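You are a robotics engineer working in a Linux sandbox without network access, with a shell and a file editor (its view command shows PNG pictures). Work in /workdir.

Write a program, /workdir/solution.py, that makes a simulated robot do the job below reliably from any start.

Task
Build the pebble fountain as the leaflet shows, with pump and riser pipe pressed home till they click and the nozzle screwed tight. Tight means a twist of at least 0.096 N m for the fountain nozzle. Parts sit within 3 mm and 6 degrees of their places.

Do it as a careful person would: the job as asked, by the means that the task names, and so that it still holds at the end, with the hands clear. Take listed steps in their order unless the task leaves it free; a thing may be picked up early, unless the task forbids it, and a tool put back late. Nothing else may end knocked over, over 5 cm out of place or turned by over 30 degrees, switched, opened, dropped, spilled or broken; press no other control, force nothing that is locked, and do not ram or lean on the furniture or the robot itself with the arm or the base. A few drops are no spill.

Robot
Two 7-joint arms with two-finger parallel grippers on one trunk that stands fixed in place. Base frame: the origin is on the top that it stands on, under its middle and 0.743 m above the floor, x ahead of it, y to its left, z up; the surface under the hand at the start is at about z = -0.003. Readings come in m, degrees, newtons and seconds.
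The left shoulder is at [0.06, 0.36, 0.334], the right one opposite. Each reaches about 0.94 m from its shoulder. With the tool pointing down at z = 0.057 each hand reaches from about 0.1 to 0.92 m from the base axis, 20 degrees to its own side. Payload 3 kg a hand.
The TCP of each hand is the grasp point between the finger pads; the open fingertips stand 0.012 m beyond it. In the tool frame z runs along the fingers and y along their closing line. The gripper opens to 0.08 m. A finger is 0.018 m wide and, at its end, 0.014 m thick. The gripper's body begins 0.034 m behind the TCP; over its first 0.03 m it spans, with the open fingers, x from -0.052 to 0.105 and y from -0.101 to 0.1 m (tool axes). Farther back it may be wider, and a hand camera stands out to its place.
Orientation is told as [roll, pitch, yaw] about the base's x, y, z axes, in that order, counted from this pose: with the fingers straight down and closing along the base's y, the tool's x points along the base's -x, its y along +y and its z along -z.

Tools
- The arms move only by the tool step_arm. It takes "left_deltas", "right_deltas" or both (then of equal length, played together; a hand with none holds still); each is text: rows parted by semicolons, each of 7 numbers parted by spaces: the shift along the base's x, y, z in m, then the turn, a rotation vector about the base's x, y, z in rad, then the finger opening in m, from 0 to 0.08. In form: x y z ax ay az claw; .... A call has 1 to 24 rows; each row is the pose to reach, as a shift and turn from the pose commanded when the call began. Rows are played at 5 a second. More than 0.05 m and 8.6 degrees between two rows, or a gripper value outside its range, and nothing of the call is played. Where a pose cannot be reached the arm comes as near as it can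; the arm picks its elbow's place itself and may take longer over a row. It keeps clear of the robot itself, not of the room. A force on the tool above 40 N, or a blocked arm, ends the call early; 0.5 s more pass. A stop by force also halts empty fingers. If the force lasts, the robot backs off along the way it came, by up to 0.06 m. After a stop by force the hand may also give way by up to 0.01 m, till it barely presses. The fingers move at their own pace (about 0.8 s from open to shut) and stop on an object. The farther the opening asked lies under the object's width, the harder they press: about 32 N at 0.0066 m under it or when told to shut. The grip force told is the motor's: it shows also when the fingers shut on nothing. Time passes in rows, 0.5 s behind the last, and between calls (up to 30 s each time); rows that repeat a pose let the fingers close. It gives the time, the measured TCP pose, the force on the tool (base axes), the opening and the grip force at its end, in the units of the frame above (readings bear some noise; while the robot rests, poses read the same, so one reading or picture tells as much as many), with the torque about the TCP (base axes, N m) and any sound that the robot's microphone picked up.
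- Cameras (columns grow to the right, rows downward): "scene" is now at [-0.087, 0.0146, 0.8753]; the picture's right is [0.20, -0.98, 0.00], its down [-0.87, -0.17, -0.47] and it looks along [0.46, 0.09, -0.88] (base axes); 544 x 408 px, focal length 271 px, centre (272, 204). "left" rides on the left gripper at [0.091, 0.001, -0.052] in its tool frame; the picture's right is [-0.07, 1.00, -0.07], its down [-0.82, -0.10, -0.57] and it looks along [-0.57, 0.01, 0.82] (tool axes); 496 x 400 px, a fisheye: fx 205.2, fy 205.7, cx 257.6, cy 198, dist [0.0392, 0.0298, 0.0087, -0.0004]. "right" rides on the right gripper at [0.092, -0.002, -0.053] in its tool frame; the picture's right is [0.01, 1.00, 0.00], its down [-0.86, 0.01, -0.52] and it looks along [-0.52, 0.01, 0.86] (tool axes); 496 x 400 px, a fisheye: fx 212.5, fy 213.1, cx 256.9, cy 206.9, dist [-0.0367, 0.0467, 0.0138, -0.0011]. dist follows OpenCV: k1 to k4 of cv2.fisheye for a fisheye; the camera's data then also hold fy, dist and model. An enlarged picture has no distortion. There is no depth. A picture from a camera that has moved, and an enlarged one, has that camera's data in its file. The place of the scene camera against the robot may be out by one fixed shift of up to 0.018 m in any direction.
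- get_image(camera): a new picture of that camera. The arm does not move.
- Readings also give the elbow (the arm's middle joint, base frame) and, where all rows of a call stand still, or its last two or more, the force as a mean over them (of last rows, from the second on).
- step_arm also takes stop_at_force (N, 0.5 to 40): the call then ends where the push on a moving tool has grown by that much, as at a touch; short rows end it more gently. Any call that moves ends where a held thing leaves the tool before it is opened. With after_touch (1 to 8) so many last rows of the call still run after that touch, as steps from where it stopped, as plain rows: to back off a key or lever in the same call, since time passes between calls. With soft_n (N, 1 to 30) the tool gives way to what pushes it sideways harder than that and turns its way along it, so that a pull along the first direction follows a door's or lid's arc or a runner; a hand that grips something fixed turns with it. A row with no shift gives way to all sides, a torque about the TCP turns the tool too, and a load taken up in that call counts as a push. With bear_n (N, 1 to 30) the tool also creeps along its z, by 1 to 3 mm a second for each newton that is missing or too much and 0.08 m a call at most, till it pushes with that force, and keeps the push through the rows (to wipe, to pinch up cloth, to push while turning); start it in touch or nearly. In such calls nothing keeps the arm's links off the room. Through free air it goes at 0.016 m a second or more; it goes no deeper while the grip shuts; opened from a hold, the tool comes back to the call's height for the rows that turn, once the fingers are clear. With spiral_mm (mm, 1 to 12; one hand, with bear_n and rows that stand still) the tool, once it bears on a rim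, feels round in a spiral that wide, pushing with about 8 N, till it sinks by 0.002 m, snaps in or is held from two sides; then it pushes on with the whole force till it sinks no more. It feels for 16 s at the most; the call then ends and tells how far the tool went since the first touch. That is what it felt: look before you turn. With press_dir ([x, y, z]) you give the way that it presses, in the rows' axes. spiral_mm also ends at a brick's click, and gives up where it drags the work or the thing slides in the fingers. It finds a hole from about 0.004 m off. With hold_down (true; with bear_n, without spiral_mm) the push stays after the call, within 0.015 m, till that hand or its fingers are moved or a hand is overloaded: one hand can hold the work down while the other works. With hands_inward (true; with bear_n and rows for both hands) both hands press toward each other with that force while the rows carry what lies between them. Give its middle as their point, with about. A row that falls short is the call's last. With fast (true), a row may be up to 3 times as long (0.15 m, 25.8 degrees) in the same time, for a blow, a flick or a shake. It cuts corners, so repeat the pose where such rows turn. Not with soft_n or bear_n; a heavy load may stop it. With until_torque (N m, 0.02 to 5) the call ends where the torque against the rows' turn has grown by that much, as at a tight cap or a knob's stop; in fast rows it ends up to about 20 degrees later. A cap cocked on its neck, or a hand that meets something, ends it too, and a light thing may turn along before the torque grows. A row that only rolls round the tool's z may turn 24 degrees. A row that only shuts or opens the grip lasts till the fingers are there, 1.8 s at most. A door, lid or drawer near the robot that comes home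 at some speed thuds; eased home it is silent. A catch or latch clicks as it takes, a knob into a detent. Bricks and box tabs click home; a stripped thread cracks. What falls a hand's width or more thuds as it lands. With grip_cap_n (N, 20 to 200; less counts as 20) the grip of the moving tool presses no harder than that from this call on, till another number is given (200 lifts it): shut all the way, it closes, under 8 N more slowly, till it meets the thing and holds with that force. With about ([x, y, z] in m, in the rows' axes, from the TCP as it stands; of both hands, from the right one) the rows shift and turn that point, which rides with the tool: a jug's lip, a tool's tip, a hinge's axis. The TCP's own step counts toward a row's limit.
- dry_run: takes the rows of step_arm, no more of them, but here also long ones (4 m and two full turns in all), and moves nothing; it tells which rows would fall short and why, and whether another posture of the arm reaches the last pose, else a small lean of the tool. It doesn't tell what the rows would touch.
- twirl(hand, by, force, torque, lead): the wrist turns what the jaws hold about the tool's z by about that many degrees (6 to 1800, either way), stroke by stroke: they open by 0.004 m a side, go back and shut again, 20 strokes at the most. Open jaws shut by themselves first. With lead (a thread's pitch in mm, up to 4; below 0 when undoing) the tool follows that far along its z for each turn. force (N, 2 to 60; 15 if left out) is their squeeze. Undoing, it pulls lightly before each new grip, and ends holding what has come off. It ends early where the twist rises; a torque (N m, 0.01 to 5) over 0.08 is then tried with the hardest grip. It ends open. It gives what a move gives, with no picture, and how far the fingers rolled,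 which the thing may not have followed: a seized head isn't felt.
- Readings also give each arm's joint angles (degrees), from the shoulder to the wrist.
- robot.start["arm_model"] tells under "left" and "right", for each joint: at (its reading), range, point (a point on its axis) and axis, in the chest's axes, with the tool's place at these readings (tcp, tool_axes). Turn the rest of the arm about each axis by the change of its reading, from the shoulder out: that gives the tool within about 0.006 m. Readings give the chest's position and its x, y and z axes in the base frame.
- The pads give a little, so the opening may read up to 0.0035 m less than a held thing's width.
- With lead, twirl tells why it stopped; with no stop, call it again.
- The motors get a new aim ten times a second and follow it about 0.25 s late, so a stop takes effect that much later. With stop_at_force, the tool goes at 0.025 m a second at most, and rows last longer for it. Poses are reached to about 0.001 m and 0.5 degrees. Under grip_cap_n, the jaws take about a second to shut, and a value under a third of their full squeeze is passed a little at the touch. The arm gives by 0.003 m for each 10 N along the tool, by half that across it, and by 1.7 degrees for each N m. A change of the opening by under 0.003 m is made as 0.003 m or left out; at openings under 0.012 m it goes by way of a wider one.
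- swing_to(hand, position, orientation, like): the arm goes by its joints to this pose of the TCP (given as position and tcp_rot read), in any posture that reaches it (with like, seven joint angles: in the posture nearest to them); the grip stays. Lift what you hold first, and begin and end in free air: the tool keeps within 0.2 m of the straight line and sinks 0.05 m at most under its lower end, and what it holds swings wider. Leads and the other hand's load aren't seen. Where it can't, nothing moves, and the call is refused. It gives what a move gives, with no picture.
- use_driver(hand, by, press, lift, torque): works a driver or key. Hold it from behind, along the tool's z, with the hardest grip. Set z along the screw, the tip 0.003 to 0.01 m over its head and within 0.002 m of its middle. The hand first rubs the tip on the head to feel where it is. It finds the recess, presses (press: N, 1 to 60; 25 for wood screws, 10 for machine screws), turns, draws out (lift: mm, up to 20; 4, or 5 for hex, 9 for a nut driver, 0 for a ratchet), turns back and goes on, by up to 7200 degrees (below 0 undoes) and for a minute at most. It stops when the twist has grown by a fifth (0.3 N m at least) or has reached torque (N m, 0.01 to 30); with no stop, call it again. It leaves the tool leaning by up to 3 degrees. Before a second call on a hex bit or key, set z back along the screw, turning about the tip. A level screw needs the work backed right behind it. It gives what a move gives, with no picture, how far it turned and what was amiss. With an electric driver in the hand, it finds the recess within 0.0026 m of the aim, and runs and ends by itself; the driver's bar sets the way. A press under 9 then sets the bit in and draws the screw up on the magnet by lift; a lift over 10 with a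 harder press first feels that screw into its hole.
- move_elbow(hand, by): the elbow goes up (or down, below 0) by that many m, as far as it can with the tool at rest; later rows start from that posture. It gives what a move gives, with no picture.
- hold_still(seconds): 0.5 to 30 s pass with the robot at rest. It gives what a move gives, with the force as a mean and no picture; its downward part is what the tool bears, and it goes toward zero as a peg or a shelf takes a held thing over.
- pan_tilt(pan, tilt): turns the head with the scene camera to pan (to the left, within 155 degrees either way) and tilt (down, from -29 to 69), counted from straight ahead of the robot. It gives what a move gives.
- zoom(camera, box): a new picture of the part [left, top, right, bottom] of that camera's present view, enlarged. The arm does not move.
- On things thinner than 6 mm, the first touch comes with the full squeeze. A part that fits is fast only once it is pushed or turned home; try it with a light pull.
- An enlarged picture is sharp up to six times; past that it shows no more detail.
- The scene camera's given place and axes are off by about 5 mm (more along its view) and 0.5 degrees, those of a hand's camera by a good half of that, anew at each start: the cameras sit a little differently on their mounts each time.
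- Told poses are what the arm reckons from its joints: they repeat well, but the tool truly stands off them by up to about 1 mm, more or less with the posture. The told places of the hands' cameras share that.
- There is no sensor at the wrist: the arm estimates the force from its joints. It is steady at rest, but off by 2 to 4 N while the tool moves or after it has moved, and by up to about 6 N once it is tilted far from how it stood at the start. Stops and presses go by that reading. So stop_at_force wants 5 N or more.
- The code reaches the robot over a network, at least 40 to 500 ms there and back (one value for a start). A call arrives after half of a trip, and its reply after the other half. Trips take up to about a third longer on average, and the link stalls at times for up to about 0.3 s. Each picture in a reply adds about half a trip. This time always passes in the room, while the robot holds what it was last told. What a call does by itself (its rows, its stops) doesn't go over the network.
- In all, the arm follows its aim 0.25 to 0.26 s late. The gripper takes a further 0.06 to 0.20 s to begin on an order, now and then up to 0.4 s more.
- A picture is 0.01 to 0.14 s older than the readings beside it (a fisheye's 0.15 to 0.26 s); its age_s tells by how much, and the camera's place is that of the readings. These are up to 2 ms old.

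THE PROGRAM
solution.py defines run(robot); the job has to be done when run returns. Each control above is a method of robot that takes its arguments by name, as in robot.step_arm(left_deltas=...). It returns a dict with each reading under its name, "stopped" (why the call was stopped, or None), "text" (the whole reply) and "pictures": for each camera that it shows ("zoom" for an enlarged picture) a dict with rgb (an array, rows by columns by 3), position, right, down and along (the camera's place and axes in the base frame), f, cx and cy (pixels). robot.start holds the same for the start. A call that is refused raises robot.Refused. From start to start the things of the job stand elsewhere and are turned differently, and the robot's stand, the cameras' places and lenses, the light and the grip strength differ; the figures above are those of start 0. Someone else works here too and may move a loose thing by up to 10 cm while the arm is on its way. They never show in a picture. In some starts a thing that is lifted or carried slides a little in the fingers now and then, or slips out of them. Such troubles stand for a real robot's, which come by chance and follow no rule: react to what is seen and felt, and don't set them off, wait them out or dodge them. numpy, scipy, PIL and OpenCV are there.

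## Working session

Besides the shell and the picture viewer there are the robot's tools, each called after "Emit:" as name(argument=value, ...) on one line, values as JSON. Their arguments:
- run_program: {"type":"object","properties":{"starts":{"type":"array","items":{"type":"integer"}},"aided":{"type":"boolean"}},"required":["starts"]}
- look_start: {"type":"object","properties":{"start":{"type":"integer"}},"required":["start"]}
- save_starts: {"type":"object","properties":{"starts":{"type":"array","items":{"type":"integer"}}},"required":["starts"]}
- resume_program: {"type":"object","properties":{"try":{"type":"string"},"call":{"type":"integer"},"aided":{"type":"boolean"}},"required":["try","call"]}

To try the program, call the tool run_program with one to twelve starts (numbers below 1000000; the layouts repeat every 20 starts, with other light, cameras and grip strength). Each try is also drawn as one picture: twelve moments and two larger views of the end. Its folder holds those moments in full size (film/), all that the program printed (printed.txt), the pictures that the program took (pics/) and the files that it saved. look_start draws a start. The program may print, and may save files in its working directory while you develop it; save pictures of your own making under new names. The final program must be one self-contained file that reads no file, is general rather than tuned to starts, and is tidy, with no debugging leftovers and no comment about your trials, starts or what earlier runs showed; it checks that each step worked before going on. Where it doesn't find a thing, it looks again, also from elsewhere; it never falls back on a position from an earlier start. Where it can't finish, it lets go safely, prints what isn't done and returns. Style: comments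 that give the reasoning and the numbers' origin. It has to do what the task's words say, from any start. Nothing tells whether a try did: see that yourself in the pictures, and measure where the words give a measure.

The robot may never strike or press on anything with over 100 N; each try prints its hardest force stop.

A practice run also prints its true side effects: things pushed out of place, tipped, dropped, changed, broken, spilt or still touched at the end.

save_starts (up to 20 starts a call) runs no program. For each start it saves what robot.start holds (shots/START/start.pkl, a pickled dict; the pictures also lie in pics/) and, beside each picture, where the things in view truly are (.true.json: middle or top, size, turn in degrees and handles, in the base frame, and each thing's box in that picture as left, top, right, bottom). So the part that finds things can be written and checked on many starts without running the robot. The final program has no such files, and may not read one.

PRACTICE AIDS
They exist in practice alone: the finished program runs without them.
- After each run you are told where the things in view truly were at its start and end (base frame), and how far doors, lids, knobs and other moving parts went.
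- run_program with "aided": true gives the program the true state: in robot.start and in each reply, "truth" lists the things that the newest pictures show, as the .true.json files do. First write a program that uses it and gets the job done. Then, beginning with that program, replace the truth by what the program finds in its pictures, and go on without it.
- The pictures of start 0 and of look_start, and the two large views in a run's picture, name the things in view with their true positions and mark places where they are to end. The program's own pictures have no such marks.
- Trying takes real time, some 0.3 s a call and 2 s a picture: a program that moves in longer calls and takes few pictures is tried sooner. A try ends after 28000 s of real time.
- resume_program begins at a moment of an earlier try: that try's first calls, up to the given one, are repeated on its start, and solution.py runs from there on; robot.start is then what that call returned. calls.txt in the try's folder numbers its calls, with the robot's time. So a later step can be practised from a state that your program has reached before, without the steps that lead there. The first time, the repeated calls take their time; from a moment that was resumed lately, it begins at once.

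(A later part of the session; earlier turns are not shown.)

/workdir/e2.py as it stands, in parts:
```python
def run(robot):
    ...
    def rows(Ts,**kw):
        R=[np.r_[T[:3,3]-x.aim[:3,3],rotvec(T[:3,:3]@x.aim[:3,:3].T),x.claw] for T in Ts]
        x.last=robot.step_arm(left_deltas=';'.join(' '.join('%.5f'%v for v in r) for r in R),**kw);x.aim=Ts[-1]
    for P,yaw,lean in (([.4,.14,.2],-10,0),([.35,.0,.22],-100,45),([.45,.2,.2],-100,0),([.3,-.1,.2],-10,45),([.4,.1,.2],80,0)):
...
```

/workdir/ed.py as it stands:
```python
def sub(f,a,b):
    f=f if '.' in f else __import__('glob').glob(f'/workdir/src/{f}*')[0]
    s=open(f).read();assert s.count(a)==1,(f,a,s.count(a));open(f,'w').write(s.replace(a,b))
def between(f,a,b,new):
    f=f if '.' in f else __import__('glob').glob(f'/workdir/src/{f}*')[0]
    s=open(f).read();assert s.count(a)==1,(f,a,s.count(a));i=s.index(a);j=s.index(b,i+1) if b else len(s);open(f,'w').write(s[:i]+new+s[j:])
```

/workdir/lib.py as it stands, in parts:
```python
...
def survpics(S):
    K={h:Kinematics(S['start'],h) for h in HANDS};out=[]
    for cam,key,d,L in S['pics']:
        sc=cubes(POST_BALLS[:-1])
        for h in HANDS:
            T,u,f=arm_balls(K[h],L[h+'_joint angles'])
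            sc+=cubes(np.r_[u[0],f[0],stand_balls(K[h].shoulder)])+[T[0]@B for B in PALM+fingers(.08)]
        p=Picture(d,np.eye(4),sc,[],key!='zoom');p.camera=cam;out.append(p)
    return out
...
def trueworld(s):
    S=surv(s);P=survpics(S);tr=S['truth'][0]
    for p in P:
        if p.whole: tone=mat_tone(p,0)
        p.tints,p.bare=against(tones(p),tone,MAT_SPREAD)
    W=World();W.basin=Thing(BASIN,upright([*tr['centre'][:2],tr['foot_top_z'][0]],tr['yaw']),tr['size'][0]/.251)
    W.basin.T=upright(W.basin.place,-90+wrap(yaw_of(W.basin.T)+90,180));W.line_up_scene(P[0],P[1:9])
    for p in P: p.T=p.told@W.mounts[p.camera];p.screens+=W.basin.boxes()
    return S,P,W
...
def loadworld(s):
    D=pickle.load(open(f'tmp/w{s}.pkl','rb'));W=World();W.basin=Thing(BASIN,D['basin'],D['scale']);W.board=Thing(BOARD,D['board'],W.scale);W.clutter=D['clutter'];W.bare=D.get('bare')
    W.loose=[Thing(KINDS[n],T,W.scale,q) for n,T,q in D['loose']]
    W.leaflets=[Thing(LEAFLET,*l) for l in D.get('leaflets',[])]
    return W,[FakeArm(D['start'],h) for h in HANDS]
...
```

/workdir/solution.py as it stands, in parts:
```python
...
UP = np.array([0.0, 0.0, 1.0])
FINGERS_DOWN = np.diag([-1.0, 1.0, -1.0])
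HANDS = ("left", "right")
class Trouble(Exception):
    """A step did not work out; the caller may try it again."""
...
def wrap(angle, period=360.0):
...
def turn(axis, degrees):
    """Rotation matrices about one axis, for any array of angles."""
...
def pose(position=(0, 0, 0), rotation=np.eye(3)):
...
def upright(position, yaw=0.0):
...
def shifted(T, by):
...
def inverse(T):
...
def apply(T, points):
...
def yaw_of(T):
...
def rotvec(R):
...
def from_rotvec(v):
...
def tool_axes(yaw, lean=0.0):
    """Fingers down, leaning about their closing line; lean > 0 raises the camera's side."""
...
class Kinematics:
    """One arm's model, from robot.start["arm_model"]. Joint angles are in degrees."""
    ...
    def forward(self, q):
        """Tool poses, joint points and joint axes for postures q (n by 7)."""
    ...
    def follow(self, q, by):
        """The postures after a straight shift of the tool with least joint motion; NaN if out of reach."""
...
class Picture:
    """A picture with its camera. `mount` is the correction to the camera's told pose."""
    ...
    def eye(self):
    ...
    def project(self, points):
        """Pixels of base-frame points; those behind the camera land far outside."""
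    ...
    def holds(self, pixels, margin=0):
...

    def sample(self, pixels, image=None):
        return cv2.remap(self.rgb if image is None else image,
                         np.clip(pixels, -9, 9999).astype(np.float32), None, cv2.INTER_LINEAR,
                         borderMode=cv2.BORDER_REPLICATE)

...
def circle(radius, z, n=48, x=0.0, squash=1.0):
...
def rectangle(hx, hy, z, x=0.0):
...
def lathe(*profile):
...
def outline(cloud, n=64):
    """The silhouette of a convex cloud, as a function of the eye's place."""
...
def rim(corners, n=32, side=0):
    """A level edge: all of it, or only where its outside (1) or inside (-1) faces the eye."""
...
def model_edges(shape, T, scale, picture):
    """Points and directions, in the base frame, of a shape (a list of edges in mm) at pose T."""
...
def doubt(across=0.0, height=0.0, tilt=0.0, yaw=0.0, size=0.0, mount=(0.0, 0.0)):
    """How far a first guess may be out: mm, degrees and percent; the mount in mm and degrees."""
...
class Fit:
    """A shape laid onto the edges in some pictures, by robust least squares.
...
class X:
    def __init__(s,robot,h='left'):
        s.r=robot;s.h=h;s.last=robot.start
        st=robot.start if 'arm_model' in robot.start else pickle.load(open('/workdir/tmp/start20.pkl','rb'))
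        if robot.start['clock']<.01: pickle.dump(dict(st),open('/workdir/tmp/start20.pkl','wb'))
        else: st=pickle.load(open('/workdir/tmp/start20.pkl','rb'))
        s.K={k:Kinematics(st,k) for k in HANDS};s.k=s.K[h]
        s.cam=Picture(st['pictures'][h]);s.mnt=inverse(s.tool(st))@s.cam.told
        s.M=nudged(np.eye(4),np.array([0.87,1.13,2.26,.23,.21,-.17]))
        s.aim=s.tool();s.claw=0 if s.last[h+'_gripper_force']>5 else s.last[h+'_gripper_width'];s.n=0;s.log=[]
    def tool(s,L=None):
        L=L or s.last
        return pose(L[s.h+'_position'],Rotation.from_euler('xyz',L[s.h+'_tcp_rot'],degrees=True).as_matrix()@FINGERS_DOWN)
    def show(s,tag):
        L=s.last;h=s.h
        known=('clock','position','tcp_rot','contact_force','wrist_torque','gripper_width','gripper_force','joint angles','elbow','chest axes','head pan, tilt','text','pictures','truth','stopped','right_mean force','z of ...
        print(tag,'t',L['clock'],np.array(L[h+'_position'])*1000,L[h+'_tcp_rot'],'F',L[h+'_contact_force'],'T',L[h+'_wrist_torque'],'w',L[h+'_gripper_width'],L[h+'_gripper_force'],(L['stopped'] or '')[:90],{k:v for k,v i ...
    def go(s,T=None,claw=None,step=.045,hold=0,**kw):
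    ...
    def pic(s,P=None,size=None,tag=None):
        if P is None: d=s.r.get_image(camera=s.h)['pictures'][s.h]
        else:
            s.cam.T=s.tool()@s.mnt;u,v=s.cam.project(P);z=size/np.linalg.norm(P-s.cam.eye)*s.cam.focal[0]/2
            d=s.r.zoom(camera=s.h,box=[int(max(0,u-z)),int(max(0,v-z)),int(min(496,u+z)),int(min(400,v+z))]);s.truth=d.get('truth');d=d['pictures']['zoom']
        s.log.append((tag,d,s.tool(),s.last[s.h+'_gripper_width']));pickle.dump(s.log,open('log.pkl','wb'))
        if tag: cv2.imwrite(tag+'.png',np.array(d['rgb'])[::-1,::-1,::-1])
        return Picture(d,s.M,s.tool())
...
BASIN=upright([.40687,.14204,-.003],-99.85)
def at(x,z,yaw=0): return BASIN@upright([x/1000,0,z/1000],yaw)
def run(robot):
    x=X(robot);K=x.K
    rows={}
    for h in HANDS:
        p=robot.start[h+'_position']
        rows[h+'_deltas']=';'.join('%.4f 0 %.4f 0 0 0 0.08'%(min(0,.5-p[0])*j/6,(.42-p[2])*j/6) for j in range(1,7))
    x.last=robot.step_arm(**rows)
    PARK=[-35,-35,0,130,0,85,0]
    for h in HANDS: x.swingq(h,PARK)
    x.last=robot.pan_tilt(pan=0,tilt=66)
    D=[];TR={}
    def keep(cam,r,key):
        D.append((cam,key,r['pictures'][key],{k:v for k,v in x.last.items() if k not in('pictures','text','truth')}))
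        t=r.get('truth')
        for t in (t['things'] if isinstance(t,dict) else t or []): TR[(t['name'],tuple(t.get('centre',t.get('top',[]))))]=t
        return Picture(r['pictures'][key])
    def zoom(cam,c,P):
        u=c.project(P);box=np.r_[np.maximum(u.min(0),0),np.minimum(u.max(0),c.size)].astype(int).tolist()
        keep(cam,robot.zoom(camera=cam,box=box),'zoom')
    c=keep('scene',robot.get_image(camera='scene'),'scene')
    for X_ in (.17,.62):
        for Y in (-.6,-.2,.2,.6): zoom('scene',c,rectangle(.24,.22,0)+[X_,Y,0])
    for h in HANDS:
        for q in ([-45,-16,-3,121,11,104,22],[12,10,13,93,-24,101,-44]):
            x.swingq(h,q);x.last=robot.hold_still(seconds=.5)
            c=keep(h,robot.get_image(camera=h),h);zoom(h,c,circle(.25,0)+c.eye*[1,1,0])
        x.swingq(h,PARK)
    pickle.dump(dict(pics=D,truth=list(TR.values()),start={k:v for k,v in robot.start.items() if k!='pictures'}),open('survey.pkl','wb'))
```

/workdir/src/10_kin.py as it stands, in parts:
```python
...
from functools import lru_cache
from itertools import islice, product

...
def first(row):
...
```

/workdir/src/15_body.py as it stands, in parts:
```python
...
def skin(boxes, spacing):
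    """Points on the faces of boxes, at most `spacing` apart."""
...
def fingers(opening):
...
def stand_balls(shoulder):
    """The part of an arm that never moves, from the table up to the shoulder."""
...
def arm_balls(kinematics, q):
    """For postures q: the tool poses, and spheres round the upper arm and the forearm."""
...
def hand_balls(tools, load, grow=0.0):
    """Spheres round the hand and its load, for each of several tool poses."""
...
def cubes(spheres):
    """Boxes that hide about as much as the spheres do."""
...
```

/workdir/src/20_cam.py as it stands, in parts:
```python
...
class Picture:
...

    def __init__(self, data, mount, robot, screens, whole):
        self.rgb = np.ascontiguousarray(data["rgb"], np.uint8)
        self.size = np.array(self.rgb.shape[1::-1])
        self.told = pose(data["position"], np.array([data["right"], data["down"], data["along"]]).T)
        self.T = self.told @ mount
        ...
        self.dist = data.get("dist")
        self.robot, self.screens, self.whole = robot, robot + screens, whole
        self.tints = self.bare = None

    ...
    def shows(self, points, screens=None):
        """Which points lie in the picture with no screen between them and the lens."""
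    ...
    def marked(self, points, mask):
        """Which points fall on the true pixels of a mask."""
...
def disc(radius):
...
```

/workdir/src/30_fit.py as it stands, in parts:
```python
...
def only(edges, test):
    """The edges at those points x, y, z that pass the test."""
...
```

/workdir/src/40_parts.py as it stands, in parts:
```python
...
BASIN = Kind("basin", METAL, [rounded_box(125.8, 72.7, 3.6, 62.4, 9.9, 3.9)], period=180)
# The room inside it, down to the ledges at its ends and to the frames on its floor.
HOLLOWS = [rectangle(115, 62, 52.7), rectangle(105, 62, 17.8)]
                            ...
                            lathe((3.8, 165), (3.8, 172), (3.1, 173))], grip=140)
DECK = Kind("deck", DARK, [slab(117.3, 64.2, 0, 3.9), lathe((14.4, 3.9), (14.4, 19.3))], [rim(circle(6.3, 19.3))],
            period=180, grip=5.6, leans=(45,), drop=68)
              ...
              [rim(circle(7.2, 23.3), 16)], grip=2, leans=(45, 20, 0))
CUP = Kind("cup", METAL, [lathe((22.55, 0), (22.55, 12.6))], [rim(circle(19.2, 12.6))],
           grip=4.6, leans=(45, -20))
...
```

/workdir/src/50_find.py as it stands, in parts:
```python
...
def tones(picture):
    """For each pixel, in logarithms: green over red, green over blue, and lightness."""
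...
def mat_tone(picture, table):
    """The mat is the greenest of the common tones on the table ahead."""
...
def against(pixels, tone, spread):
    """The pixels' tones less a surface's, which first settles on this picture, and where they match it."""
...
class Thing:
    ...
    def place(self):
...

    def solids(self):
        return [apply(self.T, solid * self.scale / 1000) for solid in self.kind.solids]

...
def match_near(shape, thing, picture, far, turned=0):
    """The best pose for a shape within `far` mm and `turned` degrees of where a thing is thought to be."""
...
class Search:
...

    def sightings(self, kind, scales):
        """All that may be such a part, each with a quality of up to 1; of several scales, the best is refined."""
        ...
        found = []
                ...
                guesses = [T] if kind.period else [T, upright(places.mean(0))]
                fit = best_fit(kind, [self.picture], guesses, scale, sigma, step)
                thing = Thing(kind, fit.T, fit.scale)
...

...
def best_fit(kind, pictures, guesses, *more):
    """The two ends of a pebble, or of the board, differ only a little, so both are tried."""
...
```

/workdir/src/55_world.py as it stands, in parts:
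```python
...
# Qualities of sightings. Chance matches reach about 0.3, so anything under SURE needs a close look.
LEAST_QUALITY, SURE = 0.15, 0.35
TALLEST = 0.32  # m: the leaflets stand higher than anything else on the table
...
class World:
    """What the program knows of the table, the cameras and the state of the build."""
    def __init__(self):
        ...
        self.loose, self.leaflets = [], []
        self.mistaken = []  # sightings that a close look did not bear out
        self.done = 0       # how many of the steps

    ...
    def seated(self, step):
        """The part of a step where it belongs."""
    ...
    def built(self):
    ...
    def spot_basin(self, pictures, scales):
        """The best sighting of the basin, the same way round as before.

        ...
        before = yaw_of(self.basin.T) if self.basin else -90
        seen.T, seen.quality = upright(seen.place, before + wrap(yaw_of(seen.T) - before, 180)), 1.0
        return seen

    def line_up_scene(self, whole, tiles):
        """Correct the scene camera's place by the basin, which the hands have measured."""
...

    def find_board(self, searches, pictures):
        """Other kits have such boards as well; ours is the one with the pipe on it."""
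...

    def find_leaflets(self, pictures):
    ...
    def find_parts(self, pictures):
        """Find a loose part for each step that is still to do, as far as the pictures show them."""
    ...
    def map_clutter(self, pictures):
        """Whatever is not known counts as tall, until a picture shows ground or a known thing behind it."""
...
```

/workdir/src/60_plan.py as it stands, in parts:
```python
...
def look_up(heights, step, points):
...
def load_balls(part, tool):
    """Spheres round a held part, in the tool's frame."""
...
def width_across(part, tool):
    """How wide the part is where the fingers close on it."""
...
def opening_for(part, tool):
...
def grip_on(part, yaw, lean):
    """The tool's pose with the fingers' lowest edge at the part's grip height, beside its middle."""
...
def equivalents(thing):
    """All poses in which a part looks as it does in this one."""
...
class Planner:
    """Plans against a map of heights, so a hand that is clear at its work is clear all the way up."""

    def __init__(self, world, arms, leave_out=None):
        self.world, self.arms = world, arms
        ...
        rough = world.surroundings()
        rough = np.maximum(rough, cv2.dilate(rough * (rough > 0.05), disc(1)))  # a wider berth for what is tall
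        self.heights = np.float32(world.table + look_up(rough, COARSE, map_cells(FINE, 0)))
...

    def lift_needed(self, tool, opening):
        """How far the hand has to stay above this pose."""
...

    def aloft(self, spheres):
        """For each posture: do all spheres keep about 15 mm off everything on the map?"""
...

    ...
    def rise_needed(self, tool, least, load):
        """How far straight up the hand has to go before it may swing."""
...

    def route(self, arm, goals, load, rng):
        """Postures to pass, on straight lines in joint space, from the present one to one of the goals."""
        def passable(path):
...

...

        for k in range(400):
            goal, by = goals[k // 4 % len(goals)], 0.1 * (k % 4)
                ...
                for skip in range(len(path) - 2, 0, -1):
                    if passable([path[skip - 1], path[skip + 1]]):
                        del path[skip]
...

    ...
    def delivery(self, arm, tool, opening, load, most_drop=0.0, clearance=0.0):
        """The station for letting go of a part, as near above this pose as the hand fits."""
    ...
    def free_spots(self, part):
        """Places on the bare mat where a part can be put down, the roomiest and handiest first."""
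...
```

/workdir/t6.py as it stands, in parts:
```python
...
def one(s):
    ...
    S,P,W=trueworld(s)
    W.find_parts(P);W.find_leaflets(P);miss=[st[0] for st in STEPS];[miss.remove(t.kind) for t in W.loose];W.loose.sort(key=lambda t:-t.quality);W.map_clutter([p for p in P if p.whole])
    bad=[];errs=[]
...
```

```bash
cd /workdir && cat > src/70_arm.py <<'EOF'


# ---------------------------------------------------------------- moving and looking

TOUCH = 6       # N: the least push that the arms tell from their own noise
CREEP = 0.0015  # m a row; a stop comes 0.25 s late, which at this pace adds only some 6 N


class Arm:
    """One arm. `aim` is the pose last commanded, from which the rows of a move count."""

    def __init__(self, rig, hand):
        self.rig, self.hand = rig, hand
        self.kinematics = Kinematics(rig.readings, hand)
        self.stand = stand_balls(self.kinematics.shoulder)
        self.neighbours = None          # spheres round the post and the other arm, which is parked
        self.aim, self.opening = self.tool, WIDEST
        self.lens = rig.readings["pictures"][hand]
        self.bracket = inverse(self.tool) @ Picture(self.lens, np.eye(4), [], True).told
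        self.held = None                # the part in the fingers, in the tool's frame
        self.failures = []              # poses at which something went wrong

    def reading(self, name):
        return self.rig.readings[f"{self.hand}_{name}"]

    @property
    def tool(self):
        turned = Rotation.from_euler("xyz", self.reading("tcp_rot"), degrees=True).as_matrix()
        return pose(self.reading("position"), turned @ FINGERS_DOWN)

    @property
    def q(self):
        return np.array(self.reading("joint angles"))

    @property
    def width(self):
        return self.reading("gripper_width")

    @property
    def load(self):
        return load_balls(self.held, np.eye(4)) if self.held else NO_LOAD

    def part(self, tool):
        return self.held.at(tool @ self.held.T)

    def boxes(self):
        _, upper, fore = arm_balls(self.kinematics, self.q)
        return cubes(np.r_[upper[0], fore[0], self.stand]) + self.hand_boxes(self.tool)

    def hand_boxes(self, tool):
        return [tool @ B for B in PALM + fingers(self.width)]

    def view_from(self, tool):
        """What the hand's camera would have in view from a pose."""
        view = Picture(self.lens, np.eye(4), self.hand_boxes(tool), True)
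        view.T = tool @ self.bracket @ self.rig.world.mounts[self.hand]
        return view

    def picture(self, around=None, screens=()):
        """A new picture, enlarged to the points `around` if there are any."""
        box = None if around is None else self.view_from(self.tool).frame(around)
        return self.rig.picture(self.hand, box, screens)

    def play(self, poses, **how):
        """Go through some poses, one a row; tells whether the hand got to the last."""
        rows = [[*(T - self.aim)[:3, 3], *rotvec(T[:3, :3] @ self.aim[:3, :3].T), self.opening] for T in poses]
        text = "; ".join(" ".join(f"{value:.5f}" for value in row) for row in rows)
        stopped = self.rig.do("step_arm", **{self.hand + "_deltas": text}, **how)
        arrived = not stopped and np.linalg.norm((poses[-1] - self.tool)[:3, 3]) < 0.006
        self.aim = poses[-1] if arrived else self.tool
        return arrived

    def glide(self, T, step=0.025, rest=0, **how):
        """Go straight to a pose at `step` m a row, then stay for `rest` rows."""
        shift, twist = (T - self.aim)[:3, 3], rotvec(T[:3, :3] @ self.aim[:3, :3].T)
        count = 1 + int(max(np.linalg.norm(shift) / step, np.linalg.norm(twist) / 0.1))
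        poses = [pose(self.aim[:3, 3] + share * shift, from_rotvec(share * twist) @ self.aim[:3, :3])
                 for share in np.arange(1, count + 1) / count] + [T] * rest
        return all(self.play(poses[k:k + 24], **how) for k in range(0, len(poses), 24))

    def move(self, T, **how):
        """A glide through free air. It ends at rest, since pictures are a quarter of a second old."""
        if not self.glide(T, rest=3, **how):
            self.failures.append(T)
            raise Trouble(f"the {self.hand} hand fell short: {self.rig.readings['stopped']}")

    def jaws(self, opening):
        self.opening = opening
        self.play([self.aim] * 6)

    def press(self, force):
        self.play([self.aim] * 10, bear_n=force)
        self.aim = shifted(self.tool, -0.0003 * self.reading("contact_force")[2] * UP)  # the arm gives 0.3 mm/N

    def swing(self, q):
        """Go by the joints, in legs short enough that the tool's path stays nearly straight."""
        path = self.kinematics.forward(np.linspace(self.q, q, 15))[0]
        places, T = path[:, :3, 3], path[-1]
        bulge = np.linalg.norm(places - np.linspace(places[0], places[-1], 15), axis=1).max()
        if bulge > 0.12 or places[[0, -1], 2].min() - places[:, 2].min() > 0.03:
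            self.swing((self.q + q) / 2)
            self.swing(q)
        else:
            self.swing_to(T, q)

    def swing_to(self, T, like):
        angles = Rotation.from_matrix(T[:3, :3] @ FINGERS_DOWN).as_euler("xyz", degrees=True)
        stopped = self.rig.do("swing_to", hand=self.hand, position=T[:3, 3].tolist(), orientation=angles.tolist(),
                              like=like.tolist())
        self.aim = self.tool if stopped else T
        if stopped or abs(self.q - like).max() > 25:
            raise Trouble(f"the {self.hand} arm did not swing as planned: {stopped}")

    def withdraw(self, planner):
        """Rise straight up until the hand is free to swing."""
        rise = planner.rise_needed(self.aim, 0.0, self.load)
        if rise > 0:
            self.glide(shifted(self.aim, rise * UP))

    def travel(self, planner, goals):
        for tries_left in (3, 2, 1, 0):
            self.withdraw(planner)
            try:
                for q in planner.route(self, goals, self.load, self.rig.random, direct=tries_left == 3):
                    self.swing(q)
                return
            except Trouble:
                if not tries_left:
                    raise

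    def park(self, planner):
        if abs(self.q - PARKED).max() > 10:
            self.travel(planner, [PARKED])

    def visit(self, planner, station):
        """Come to rest above a station, with the other arm out of the way."""
        for other in self.rig.arms:
            if other is not self:
                other.park(planner)
        try:
            self.travel(planner, station.postures)
        except Trouble:
            self.failures.append(station.tool)
            raise
        self.move(shifted(station.tool, station.rise * UP))


class Rig:
    """The robot, with its latest readings."""

    def __init__(self, robot, world):
        self.robot, self.world, self.readings = robot, world, robot.start
        self.random = np.random.default_rng(0)
        self.clicks = 0
        self.arms = [Arm(self, hand) for hand in HANDS]
        for arm, other in (self.arms, self.arms[::-1]):
            T, upper, fore = arm_balls(other.kinematics, PARKED)
            arm.neighbours = np.r_[POST_BALLS, other.stand, upper[0], fore[0], hand_balls(T, NO_LOAD)[0]]

    def do(self, control, **arguments):
        """Call a control; returns why it stopped early, if it did."""
        try:
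            self.readings = getattr(self.robot, control)(**arguments)
        except self.robot.Refused as refusal:
            raise Trouble(f"{control} was refused: {refusal}") from None
        self.clicks += any(word in str(self.readings.get("heard")) for word in ("snap", "click"))
        return self.readings["stopped"]

    def picture(self, camera, box=None, screens=()):
        if box is None:
            data = self.robot.get_image(camera=camera)["pictures"][camera]
        else:
            data = self.robot.zoom(camera=camera, box=box)["pictures"]["zoom"]
        body = cubes(POST_BALLS[:-1]) + [B for arm in self.arms for B in arm.boxes()]
        picture = Picture(data, self.world.mounts[camera], body, box is None)
        picture.screens += [B for thing in screens for B in thing.boxes()]
        return picture
EOF
cat > src/80_job.py <<'EOF'


# ---------------------------------------------------------------- the job

TRIES = 6
TIGHT = (0.125, 0.125, 0.125, 0.125, 0.11, 0.1)  # N m, call by call; 0.096 is asked, and the pads slip at about 0.19
# Where to try next (mm in the tool's level axes) when a part meets the rim of its seat. The camera
# looks along x, so that is where it judges worst.
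PECKS = ((0, 0), (0, 0), (1.2, 0), (-1.2, 0), (0, 1.2), (0, -1.2), (2.4, 0), (-2.4, 0))


def surround(thing, margin):
    """Points round a thing, for an enlarged picture of it."""
    return (skin(thing.boxes(), 0.03)[:, None] + rectangle(margin, margin, 0)).reshape(-1, 3)


def nearest_turn(seat, yaw):
    """The seat's pose, turned as near to `yaw` as the part's symmetry allows."""
    period = seat.kind.period
    return upright(seat.place, yaw + (wrap(yaw_of(seat.T) - yaw, period) if period else 0))


class Job:
    def __init__(self, robot):
        self.world = World()
        self.rig = Rig(robot, self.world)
        self.arms = self.rig.arms
        self.mat = {}  # its tone, for each camera
        self.calibrated = False

    def planner(self, leave_out=None):
        # Until the cameras are calibrated, the map may be out by 0.03 m.
        return Planner(self.world, self.arms, leave_out, berth=0.01 if self.calibrated else 0.04)

    # ---- getting to know the table

    def raise_arms(self):
        """Fold both arms up before anything is known: straight up and back, over all that a table holds."""
        for arm in self.arms:
            x, y, z = arm.aim[:3, 3]
            arm.glide(pose([min(x, 0.5), y, max(z, 0.42)], arm.aim[:3, :3]), step=0.04)
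        for arm in self.arms:
            arm.swing(PARKED)

    def mark_ground(self, camera, pictures, anew=False):
        if anew or camera not in self.mat:
            self.mat[camera] = mat_tone(pictures[0], self.world.table)
        for picture in pictures:
            picture.tints, picture.bare = against(tones(picture), self.mat[camera], MAT_SPREAD)
        return pictures

    def scene_pictures(self):
        self.rig.do("pan_tilt", pan=0, tilt=66)
        whole = self.rig.picture("scene")
        tiles = [self.rig.picture("scene", whole.frame(rectangle(0.26, 0.24, 0) + [x, y, 0]))
                 for x in (0.17, 0.62) for y in (-0.6, -0.2, 0.2, 0.6)]
        return self.mark_ground("scene", [whole] + tiles, anew=True)

    def look_at(self, arm, planner, point, distance, lean, yaws=YAWS[::2]):
        """Point a hand's camera at something from about that far; tells whether it could."""
        tools = [pose(rotation=tool_axes(yaw, lean)) for yaw in yaws]
        stations = [planner.station(arm, shifted(T, point - apply(T @ arm.bracket, distance * UP)), 0) for T in tools]
        for station in sorted(filter(None, stations), key=lambda station: station.strain + 30 * station.rise)[:3]:
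            try:
                arm.visit(planner, station)
                return True
            except Trouble:
                continue
        return False

    def calibrate(self, arm):
        """Close views of the basin from all round give the camera's true mount, the table's height and the kit's size."""
        planner, basin, pictures, yaws = self.planner(), self.world.basin, [], YAWS
        sigma = doubt(across=10, height=5, yaw=3, size=2, mount=(2, 0.3))
        for distance, lean, onward in ((0.3, 35, 90), (0.2, 0, 180), (0.2, 0, -90), (0.17, 45, 0)):
            if self.look_at(arm, planner, basin.place, distance, lean, yaws):
                pictures += self.mark_ground(arm.hand, [arm.picture()])
                if len(pictures) == 1:
                    basin = self.world.spot_basin(pictures, BASIN_SCALES)
                pictures.append(arm.picture(basin.place + circle(0.07, 0.015)))
                for picture in pictures:
                    picture.T = picture.told
                fit = Fit(BASIN.shape, pictures[::2], basin.T, basin.scale, sigma, 8)
                basin = Thing(BASIN, fit.T, fit.scale)
                yaws = yaw_of(arm.aim) + 180 + onward + np.arange(-30, 31, 15)
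        if len(pictures) < 4:
            raise Trouble(f"the {arm.hand} hand cannot look at the basin")
        mount = inverse(pictures[0].told) @ pictures[0].T
        for picture in pictures:
            picture.T = picture.told @ mount
        fit = Fit(BASIN.shape + BAYS, pictures, basin.T, basin.scale, sigma, 2)
        if fit.support < 0.3:
            raise Trouble("the basin does not look as it should")
        self.world.mounts[arm.hand] = inverse(pictures[0].told) @ pictures[0].T
        return fit

    def survey(self):
        """Look over the whole table, with the head and with each hand from two places that vary."""
        world = self.world
        if world.basin:
            planner = self.planner()
            for arm in self.arms:
                arm.park(planner)
        pictures = self.scene_pictures()
        if not self.calibrated:
            world.map_clutter(pictures[:1])
            world.basin = world.spot_basin(pictures[:1], BASIN_SCALES)
            world.map_clutter(pictures[:1])
            a, b = (self.calibrate(arm) for arm in self.arms)
            world.basin = Thing(BASIN, upright((a.T + b.T)[:3, 3] / 2, yaw_of(a.T + b.T)), (a.scale + b.scale) / 2)
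            world.line_up_scene(pictures)
            self.calibrated = True
        planner = self.planner()
        for arm, spot in product(self.arms[::-1], ([0.45, 0.2], [0.3, 0.58])):
            x, y = spot + self.rig.random.uniform(-0.05, 0.05, 2)
            below = np.array([x, np.copysign(y, arm.stand[0, 1]), 0])
            if self.look_at(arm, planner, below, 0.5, 35):
                pictures += self.mark_ground(arm.hand, [arm.picture(), arm.picture(below + circle(0.25, 0))], anew=True)
        world.take_stock(pictures)

    def check_neighbours(self, arm):
        """Bare mat where a thing near the hand should be means that the map is out of date."""
        picture = self.mark_ground(arm.hand, [arm.picture()])[0]
        for thing in self.world.loose + [self.world.basin]:
            body = thing.solids()[0]
            core = (body + body.mean(0)) / 2
            if np.linalg.norm(thing.place - arm.aim[:3, 3]) < 0.3:
                if np.mean(picture.marked(core, picture.bare) & picture.shows(core)) > 0.5:
                    raise Trouble(f"the {thing.kind.name} is no longer where it was")

    # ---- taking a part

    def plan(self, seat, parts):
        """The best next move toward filling a seat with one of these parts, and whether it does so."""
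        planners = [self.planner(leave_out=part) for part in parts]
        for way in (Planner.fitting, Planner.staging):
            moves = [move for move in (way(*pair, seat) for pair in zip(planners, parts)) if move]
            if moves:
                return min(moves, key=lambda move: move.cost + 10 * (move.part.quality < SURE)), way is Planner.fitting
        raise Trouble(f"no {seat.kind.name} " + ("can be reached" if parts else "is to be seen"))

    def examine(self, arm, part):
        """Settle from close by that the part is what it seemed, and just how it lies."""
        self.check_neighbours(arm)
        kind = part.kind
        picture = arm.picture(surround(part, 0.015), [self.world.basin] + self.world.built())
        guess = match_near(kind.shape, part, picture, 12, 8 * bool(kind.period))
        fit = best_fit(kind, [picture], [guess], part.scale, doubt(across=3, height=0.5, yaw=3 * bool(kind.period)), 2)
        if fit.support < 0.3:
            self.world.mistaken.append(part)
            raise Trouble(f"what looked like the {kind.name} is something else")
        part.T, part.quality = pose([*fit.T[:2, 3], part.place[2]], fit.T[:3, :3]), CLOSE_UP

    def take(self, move, planner):
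        """Come down on a part, shut the fingers, see how it lies between them, and lift it."""
        arm, part, grip = move.arm, move.part, move.take.tool
        kind = part.kind
        arm.opening = opening_for(part, grip)
        arm.move(shifted(grip, move.take.rise * UP))
        tips = apply(grip, rectangle(FINGER_HALF_WIDTH, 0, FINGER_TIP))[:, 2].min()
        arm.move(shifted(grip, (part.top - tips + 0.012) * UP))
        if not arm.glide(grip, 0.003, stop_at_force=TOUCH) and arm.aim[2, 3] > grip[2, 3] + 0.003:
            arm.failures.append(grip)
            raise Trouble(f"the fingers met something beside the {kind.name}")
        arm.jaws(0)
        narrowest = min(width_across(part, grip_on(part, yaw, 0)) for yaw in (0, 90))
        if not narrowest - 0.004 < arm.width < width_across(part, grip) + 0.002:
            arm.jaws(opening_for(part, grip))
            raise Trouble(f"the fingers did not close on the {kind.name}")
        # The jaws centre the part, and turn one that lay askew.
        picture, turned = arm.picture(surround(part, 0.006)), bool(kind.period)
        askew = abs(wrap(yaw_of(grip) - yaw_of(part.T), kind.grip_period))
        guess = match_near(kind.shape, part, picture, 3 + askew / 10, round(askew) * turned)
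        fit = Fit(kind.shape, [picture], guess, part.scale, doubt(2, 0.1, kind is PIPE, 2 * turned, size=1), 2)
        arm.held = Thing(kind, inverse(arm.tool) @ fit.T, fit.scale, fit.support)
        self.world.loose.remove(part)
        arm.move(shifted(arm.aim, 0.04 * UP), step=0.01)
        arm.withdraw(planner)

    def check_hold(self, arm):
        """See whether the part still lies in the fingers as it did; if it has slid, measure it anew."""
        part, kind = arm.part(arm.tool), arm.held.kind
        if arm.width < 0.004:
            raise Trouble(f"the {kind.name} slipped out of the fingers")
        picture = arm.picture(surround(part, 0.006))
        fit = Fit(kind.shape, [picture], part.T, part.scale, doubt(1, 0, kind is PIPE, bool(kind.period)), 1)
        if abs(fit.moved[:2]).max() > 0.5 or fit.support < 0.6 * arm.held.quality:
            fit = Fit(kind.shape, [picture], part.T, part.scale, doubt(3, 3, 2, 2 * bool(kind.period)), 4)
            if fit.support < 0.25:
                raise Trouble(f"the {kind.name} has shifted in the fingers")
        arm.held.T = inverse(arm.tool) @ fit.T

    def lower(self, arm, tool, slowly_from):
        """Go straight down to a pose, the last stretch slowly, unless the load meets something first."""
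        return (arm.glide(shifted(tool, slowly_from * UP), 0.005, stop_at_force=TOUCH)
                and arm.glide(tool, CREEP, stop_at_force=TOUCH))

    def let_go(self, arm):
        part = arm.part(arm.tool)
        arm.held = None
        arm.jaws(min(WIDEST, max(arm.width + 2 * PLAY, 0.028)))
        return part

    def lay_down(self, arm, goals):
        """Set the held part on the table in one of these poses."""
        planner, opening = self.planner(), arm.width + 2 * PLAY
        stations = (planner.delivery(arm, goal @ inverse(arm.held.T), opening, arm.load, 0.004) for goal in goals)
        station = min(islice(filter(None, stations), 12), key=lambda station: station.strain, default=None)
        if not station:
            raise Trouble(f"there is no place to put the {arm.held.kind.name} down")
        arm.visit(planner, station)
        arm.move(shifted(station.tool, 0.025 * UP))
        self.lower(arm, shifted(station.tool, -0.002 * UP), 0.01)
        part = self.let_go(arm)
        self.world.loose.append(Thing(part.kind, upright([*part.place[:2], self.world.table], yaw_of(part.T)),
                                      self.world.scale, SURE + 0.01))
        arm.move(shifted(arm.aim, 0.05 * UP), step=0.01)

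    # ---- fitting it

    def landmark(self, seat):
        """The thing that a part goes onto, its edges that show where, and the mouth of the seat."""
        world = self.world
        under = [thing for thing in world.built() if np.linalg.norm((thing.place - seat.place)[:2]) < 0.01]
        if under:
            thing = max(under, key=lambda thing: thing.top)
            return thing, PIPE_TIP if thing.kind is PIPE else thing.kind.shape, thing.top
        if seat.kind is CUP:
            return next(thing for thing in world.built() if thing.kind is DECK), DECK.shape, seat.place[2] + 0.004
        return world.basin, BAYS, seat.place[2] + 0.008

    def measure_seat(self, arm, planner, seat):
        """Where the seat is for this hand: seen past the held part from two sides, in the posture that will fit it."""
        thing, shape, mouth = self.landmark(seat)
        others = [other for other in self.world.built() if not np.allclose(other.T, thing.T)]
        above = shifted(nearest_turn(seat, yaw_of(arm.part(arm.aim).T)) @ inverse(arm.held.T),
                        (planner.limits(seat)["clearance"] + 0.015) * UP)
        spot = np.r_[seat.place[:2], mouth]
        views = []
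        for offset in np.concatenate([circle(r, 0, 12) for r in (0.03, 0.045, 0.06, 0.08, 0.1)]):
            tool = shifted(above, offset)
            view = arm.view_from(tool)
            view.screens += arm.part(tool).boxes()
            shown = view.shows(spot + circle(0.012 if thing.kind is PIPE else 0.028, 0, 24)).mean()
            if planner.lift_needed(shifted(tool, -0.01 * UP), arm.width) == 0 and planner.passes(arm.part(tool)):
                views.append((shown - 3 * np.linalg.norm(offset), offset))
        pair = max(combinations(views, 2), default=[(0, 0 * UP)],
                   key=lambda pair: pair[0][0] + pair[1][0] + min(0.6, 10 * np.linalg.norm(pair[0][1] - pair[1][1])))
        pictures = []
        for _, offset in pair:
            arm.move(shifted(above, offset))
            radius = {PIPE: 0.02, BASIN: 0.06, DECK: 0.075}.get(thing.kind, 0.04)
            pictures.append(arm.picture(spot + circle(radius, 0), others + [arm.part(arm.tool)]))
        guesses = [thing.T, match_near(shape, thing, pictures[0], 6)]
        sigma = doubt(across=3, height=1, yaw=2 * (thing.kind is BASIN))
        fit = max((Fit(shape, pictures, T, thing.scale, sigma, 1.5) for T in guesses), key=lambda fit: fit.closeness)
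        if fit.support < 0.25:
            raise Trouble(f"the seat of the {seat.kind.name} is not where it was")
        correction = fit.T @ inverse(thing.T)
        return seat.at(correction @ seat.T), apply(correction, spot)[2]

    def insert(self, arm, seat):
        """Bring the held part down into its seat, or onto the pipe as far as the hand can follow."""
        kind, planner, opening = seat.kind, self.planner(), arm.width + 2 * PLAY
        limits = planner.limits(seat)
        limits["most_drop"] += 0.004
        stations = (planner.delivery(arm, T @ inverse(arm.held.T), opening, arm.load, **limits)
                    for T in equivalents(seat))
        station = min(filter(None, stations), key=lambda station: station.strain, default=None)
        if not station:
            raise Trouble(f"the {kind.name} cannot be fitted as it is held")
        arm.visit(planner, station)
        for peck in PECKS:
            self.check_hold(arm)
            found, mouth = self.measure_seat(arm, planner, seat)
            yaw = yaw_of(arm.part(arm.aim).T)
            home = nearest_turn(found, yaw) @ inverse(arm.held.T)
            home = shifted(home, turn(UP, yaw_of(home)) @ [*peck, 0] / 1000)
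            depth = mouth - found.place[2]
            if kind is NOZZLE:
                short = depth - NOZZLE_START
            elif kind.drop:
                short = planner.lift_needed(nearest_turn(seat, yaw) @ inverse(arm.held.T), opening)
            else:
                short = 0.0
            arm.move(shifted(home, (arm.aim - home)[2, 3] * UP))
            arm.move(shifted(home, (depth + 0.004) * UP), step=0.015)
            end = short - 0.0015 * (not kind.drop)
            if arm.glide(shifted(home, max(end, depth - 0.014) * UP), CREEP, stop_at_force=TOUCH):
                arm.glide(shifted(home, end * UP), 0.004, stop_at_force=TOUCH)
            left = (arm.tool - home)[2, 3]
            print(f"  in {kind.name}: left {1000 * left:.1f} short {1000 * short:.1f} depth {1000 * depth:.1f} off {1000 * (found.place - seat.place)} err {1000 * (arm.tool - home)[:2, 3]}", file=LOG)  #DEV
            if left < short + min(0.004, 0.55 * (depth - short)):
                return
            arm.move(shifted(arm.aim, (depth - left + 0.012) * UP), step=0.005)
            arm.move(shifted(arm.aim, (limits["clearance"] - depth + 0.005) * UP))
            arm.swing_to(arm.aim, arm.q)  # after a stop, only this makes `aim` exact again
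        raise Trouble(f"the {kind.name} does not go into its seat")

    def press_home(self, arm, clicks_before):
        for force in (20, 30, 30):  # push fits take up to 25 N
            if self.rig.clicks == clicks_before:
                arm.press(force)
        arm.glide(shifted(arm.aim, max(0, (arm.tool - arm.aim)[2, 3]) * UP), 0.003)
        if self.rig.clicks == clicks_before:
            raise Trouble(f"the {arm.held.kind.name} did not click")

    def tighten(self, seat):
        """Screw the nozzle down from above until the twist is reached."""
        planner = self.planner()
        _, _, mouth = self.landmark(seat)
        nozzle = seat.at(upright([*seat.place[:2], mouth - NOZZLE_START]))
        choices = [(planner.station(arm, grip_on(nozzle, yaw, 0), 0.03), arm) for arm in self.arms for yaw in YAWS[::2]]
        station, arm = min((pair for pair in choices if pair[0]), key=lambda pair: pair[0].strain)
        arm.opening = opening_for(nozzle, station.tool)
        arm.visit(planner, station)
        picture = arm.picture(surround(nozzle, 0.01))
        fit = Fit(NOZZLE.shape, [picture], match_near(NOZZLE.shape, nozzle, picture, 6), nozzle.scale, doubt(3, 1), 2)
        grip = shifted(station.tool, fit.T[:3, 3] - nozzle.place)
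        arm.move(shifted(grip, 0.03 * UP))
        arm.glide(grip, 0.003, stop_at_force=TOUCH)
        for torque in TIGHT:
            stopped = self.rig.do("twirl", hand=arm.hand, by=720, force=20, torque=torque, lead=NOZZLE_PITCH)
            arm.aim, arm.opening = arm.tool, arm.width
            if stopped:
                break
        sunk = (grip - arm.aim)[2, 3]
        arm.move(shifted(arm.aim, 0.04 * UP), step=0.01)
        if "torque asked" not in str(stopped) or sunk < 0.003:
            raise Trouble(f"the nozzle is not tight: {stopped}")

    def check_seated(self, arm, seat):
        picture = arm.picture(surround(seat, 0.01), [t for t in self.world.built() if t.kind in (PIPE, CUP)])
        fit = Fit(seat.kind.shape, [picture], seat.T, seat.scale, doubt(2, 1, yaw=5 * bool(seat.kind.period)), 3)
        return fit

    def fill(self, step):
        """Do one step of the leaflet."""
        world = self.world
        seat = world.seated(step)
        parts = [part for part in world.loose if part.kind is seat.kind]
        for _ in range(8):
            move, direct = self.plan(seat, parts)
            arm, part, planner = move.arm, move.part, self.planner(leave_out=move.part)
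            parts = [part]
            if part.quality < CLOSE_UP or not np.allclose(arm.aim, shifted(move.take.tool, move.take.rise * UP), atol=[0.15] * 3 + [0.025]):
                arm.opening = WIDEST
                arm.visit(planner, move.take)
                self.examine(arm, part)
                continue
            self.take(move, planner)
            if direct:
                break
            self.lay_down(arm, equivalents(part.at(move.goal)))
            parts = world.loose[-1:]
        else:
            raise Trouble(f"no hand gets a good hold of the {seat.kind.name}")
        clicks = self.rig.clicks
        self.insert(arm, seat)
        if seat.kind in (PUMP, PIPE):
            self.press_home(arm, clicks)
        self.let_go(arm)
        arm.move(shifted(arm.aim, 0.05 * UP), step=0.01)
        if seat.kind is NOZZLE:
            self.tighten(seat)
        else:
            self.check_seated(arm, seat)

    def free_hands(self):
        for arm in self.arms:
            if arm.held and arm.width < 0.004:
                arm.held = None
            if arm.held:
                part = arm.part(arm.tool)
                spots = self.planner().free_spots(part)
                self.lay_down(arm, (upright(spot, yaw) for spot in spots for yaw in YAWS[::2]))

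    def build(self):
        self.raise_arms()
        surveyed, tries = False, 0
        while self.world.done < len(STEPS):
            try:
                if not surveyed:
                    self.free_hands()
                    self.survey()
                    surveyed = True
                self.fill(STEPS[self.world.done])
                self.world.done, tries = self.world.done + 1, 0
            except Trouble as trouble:
                print(trouble)
                surveyed, tries = False, tries + 1
                if tries == TRIES:
                    return

    def stand_clear(self):
        self.free_hands()
        for arm in self.arms:
            arm.park(self.planner())


def run(robot):
    job = Job(robot)
    job.build()
    job.stand_clear()
    undone = [step[0].name for step in STEPS[job.world.done:]]
    print("Not done: " + ", ".join(undone) if undone else "The fountain is built.")
EOF
cat > tmp/e.py <<'EOF'
from ed import *
sub('10','import islice, product','import combinations, islice, product')
sub('20','mount, robot, screens, whole):','mount, robot, whole):')
sub('20','robot, robot + screens, whole','robot, list(robot), whole')
sub('20','    def sample(','''    def frame(self, points):
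        """The box for an enlarged picture of some points."""
        pixels = self.project(points)
        low = np.clip(pixels.min(0), 0, self.size - 40)
        return np.r_[low, np.clip(pixels.max(0), low + 40, self.size)].astype(int).tolist()

    def sample(''')
sub('50','    def solids(self)','''    def at(self, T):
        return Thing(self.kind, T, self.scale, self.quality)

    def solids(self)''')
sub('40','DECK = Kind','''PIPE_TIP = [outline(PIPE.solids[2]), rim(circle(3.1, 173)),
            only(outline(lathe((5.8, 140), (5.8, 161.8), (4.6, 163.8))), lambda x, y, z: z > 141)]
DECK = Kind''')
sub('40','CUP = Kind','NOZZLE_START, NOZZLE_PITCH = 0.0031, 1.25  # it sinks this far (m) onto the pipe before the thread (mm a turn) takes\nCUP = Kind')
sub('40','# The room inside','BASIN_SCALES = (0.94, 0.98, 1.02, 1.06)\n# The room inside')
sub('55','LEAST_QUALITY, SURE = 0.15, 0.35','LEAST_QUALITY, SURE, CLOSE_UP = 0.15, 0.35, 1.0')
between('55','    def line_up_scene','    def find_board','''    def line_up_scene(self, pictures):
        """Correct the scene camera's place by the basin, which the hands have measured."""
        whole = pictures[0]
        seen = self.spot_basin([whole], self.scale * np.array([0.97, 1, 1.03]))
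        camera = pose(self.basin.place + (whole.eye - seen.place) * self.scale / seen.scale, whole.T[:3, :3])
        for picture in pictures:
            picture.T = camera
        Fit(BASIN.shape + BAYS, pictures, self.basin.T, self.scale, doubt(mount=(10, 0.3)))
        self.mounts["scene"] = inverse(whole.told) @ whole.T

    def take_stock(self, pictures):
        """Find everything anew in the pictures of a survey, of which the first is the head's."""
        wholes = [picture for picture in pictures if picture.whole]
        seen = self.spot_basin(wholes, [self.scale])
        if seen.quality > SURE and not np.allclose(seen.T, self.basin.T, atol=[0.03] * 3 + [0.006]):
            self.basin.T = Fit(BASIN.shape, pictures, seen.T, self.scale, doubt(across=5, yaw=2), 5).T
        for picture in pictures:
            picture.screens += [B for thing in [self.basin] + self.built() for B in thing.boxes()]
        self.find_leaflets(pictures)
        self.find_parts(pictures)
        self.map_clutter(wholes)

''')
sub('55',"seen.T, seen.quality = upright(seen.place, before + wrap(yaw_of(seen.T) - before, 180)), 1.0\n        return seen","return seen.at(upright(seen.place, before + wrap(yaw_of(seen.T) - before, 180)))")
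sub('60','def __init__(self, world, arms, leave_out=None):','def __init__(self, world, arms, leave_out=None, berth=0.01):')
sub('60','(rough > 0.05), disc(1)))  # a wider berth for what is tall','(rough > 0.05), disc(berth / COARSE)))')
sub('60','def route(self, arm, goals, load, rng):','def route(self, arm, goals, load, rng, direct):')
sub('60','for k in range(400):','for k in range(0 if direct else 16, 400):')
sub('60','if passable([path[skip - 1]','if direct and passable([path[skip - 1]')
sub('60','    def aloft','''    def passes(self, part):
        """Whether a carried part is 8 mm above all that is under it."""
        points = skin(part.boxes(), 0.008)
        return np.all(points[:, 2] > look_up(self.heights, FINE, points) + 0.008)

    def aloft''')
sub('lib.py',"sc,[],key","sc,key")
sub('lib.py',"W.line_up_scene(P[0],P[1:9])","W.line_up_scene(P[:9])")
EOF
PYTHONPATH=. python3 tmp/e.py
cat > dev.py <<'EOF'


# ======================= development harness (not in the final file)
import pickle,time,sys,os,traceback
np.set_printoptions(suppress=True,precision=2,linewidth=200)
cv2.setNumThreads(1)
LOG=open('log.txt','w',buffering=1)
KINDS={k.name:k for k in [s[0] for s in STEPS]+[BASIN,BOARD,LEAFLET]}
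class Proxy:
    def __init__(s,r): s.r=r;s.n=0;s.start=r.start;s.Refused=r.Refused;s.truth=None
    def __getattr__(s,name):
        def call(**kw):
            s.n+=1
            try: L=getattr(s.r,name)(**kw)
            except s.Refused as e: print(s.n,name,'REFUSED',str(e)[:200],file=LOG);raise
            if name not in('zoom','get_image'):
                h=kw.get('hand') or ('left' if 'left_deltas' in kw else 'right');f=sys._getframe(1);st=[]
                while f and len(st)<7: st.append(f.f_code.co_name);f=f.f_back
                x={k:v for k,v in L.items() if k in('heard','fingers rolled') or 'reach' in k or 'hardest press' in k}
                print(s.n,'%.0f'%L['clock'],'<'.join(a for a in st[2:] if a[0]!='<' and a not in('build','run','fill')),h[0],(np.array(L[h+'_position'])*1000).round(1),'F',L[h+'_contact_force'],'w',L[h+'_gripper_width'],('STOP '+L['stopped'][:70]) if L['stopped'] else '',x or '',file=LOG)
            return L
        return call
def plain(t): return t and (t.kind.name,t.T,t.scale,t.quality)
def unplain(d): return d and Thing(KINDS[d[0]],*d[1:])
def overlay(fit,pic,size=230):
    k=size/pic.size.max();im=cv2.resize((255*(pic.rgb[:,:,::-1]/255.)**.65).astype(np.uint8),None,fx=k,fy=k,interpolation=cv2.INTER_AREA)
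    P=model_edges(fit.shape,fit.T,fit.scale,pic)[0]
    for u in pic.project(P)[pic.shows(P)]: cv2.circle(im,tuple((((u+.5)*k-.5)*16).round().astype(int)),12,(255,0,255),-1,cv2.LINE_AA,4)
    out=np.zeros((size,size,3),np.uint8);out[:im.shape[0],:im.shape[1]]=im[::-1,::-1][:size,:size];return out
_init=Fit.__init__;NF=[0]
def _fit(s,shape,pictures,T,scale,sigma,*a,**k):
    cams=[p.T for p in pictures]
    _init(s,shape,pictures,T,scale,sigma,*a,**k);f=sys._getframe(1)
    while f.f_code.co_name in('<genexpr>','best_fit'): f=f.f_back
    who=f.f_code.co_name
    if who in('sightings','find_board','find_leaflets','line_up_scene'): return
    NF[0]+=1;d=JOB.world.done;tag='%02d_%03d_%s'%(d,NF[0],who)
    print('  fit',tag,STEPS[min(d,18)][0].name,'sup %.2f clo %.2f seen %.2f'%(s.support,s.closeness,s.seen),'mv',s.moved[sigma>1e-4],'at',(1000*s.T[:3,3]).round(1),'%.1f sc %.3f'%(yaw_of(s.T),s.scale),file=LOG)
    for i,p in enumerate(pictures[-2:]):
        im=overlay(s,p);cv2.putText(im,'%d %s %.2f'%(d,who[:10],s.support),(2,12),0,.4,(0,255,255),1);cv2.imwrite('f%s_%d.jpg'%(tag,i),im)
    pickle.dump(dict(T0=T,T=s.T,scale0=scale,scale=s.scale,sigma=sigma,kit=JOB.world.scale,support=s.support,tools=[a.tool for a in JOB.arms],pics=[dict({k:v for k,v in p.__dict__.items() if k not in('rgb','tints','bare','robot')},T=c,rgb=cv2.imencode('.jpg',p.rgb,[1,97,7,0x111111])[1]) for p,c in zip(pictures,cams)]),open('f%s.pkl'%tag,'wb'))
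Fit.__init__=_fit
_fill=Job.fill
def fill(s,step):
    W=s.world;R=s.rig.robot
    if W.done>=UNTIL: raise KeyboardInterrupt
    print('== step',W.done,step[0].name,'call',R.n,file=LOG)
    pickle.dump(dict(start={k:v for k,v in R.start.items() if k!='truth'},world={k:v for k,v in W.__dict__.items() if k in('mounts','clutter','bare','done')},one={k:plain(getattr(W,k)) for k in('basin','board')},many={k:[plain(t) for t in getattr(W,k)] for k in('loose','leaflets','mistaken')},mat=s.mat,arms=[(a.aim,a.opening,a.q) for a in s.arms]),open('s%d.pkl'%R.n,'wb'))
    _fill(s,step)
Job.fill=fill
_run=run;_jinit=Job.__init__
def jinit(s,robot):
    global JOB
    JOB=s
    if not RESUME: return _jinit(s,robot)
    D=pickle.load(open('/workdir/runs/%s/s%d.pkl'%RESUME,'rb'));now=robot.start;robot.start=D['start'];robot.n=RESUME[1]
    _jinit(s,robot);W=s.world;W.__dict__.update(D['world']);s.mat=D['mat'];s.calibrated=True
    s.rig.do('hold_still',seconds=.5)
    for k,v in D['one'].items(): setattr(W,k,unplain(v))
    for k,v in D['many'].items(): setattr(W,k,[unplain(x) for x in v])
    for a,d in zip(s.arms,D['arms']): a.aim,a.opening=d[:2]
    s.raise_arms=lambda:None
    def once(): del s.survey
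    s.survey=once
Job.__init__=jinit
def run(robot):
    t=time.time()
    try: _run(Proxy(robot))
    except KeyboardInterrupt: pass
    except Exception: print(traceback.format_exc()[-700:])
    print('steps',JOB.world.done,'calls',JOB.rig.robot.n,'real %.0f cpu %.0f'%(time.time()-t,time.process_time()))
RESUME=None;UNTIL=99
EOF
cat > build.sh <<'EOF'
#!/bin/sh
# build.sh final | build.sh ["python lines appended, e.g. RESUME=('029_start60',120);UNTIL=3;TRIES=1"]
cd /workdir
if [ "$1" = final ]; then cat src/*.py | grep -v '#DEV' > solution.py
else (echo "import os;os.environ['OPENBLAS_NUM_THREADS']='1'"; cat src/*.py dev.py; echo "$1") > solution.py; fi
python3 -c "compile(open('solution.py').read(),'s','exec')"
EOF
chmod +x build.sh; ./build.sh "UNTIL=3;TRIES=1"
```

```text
(no output)
```

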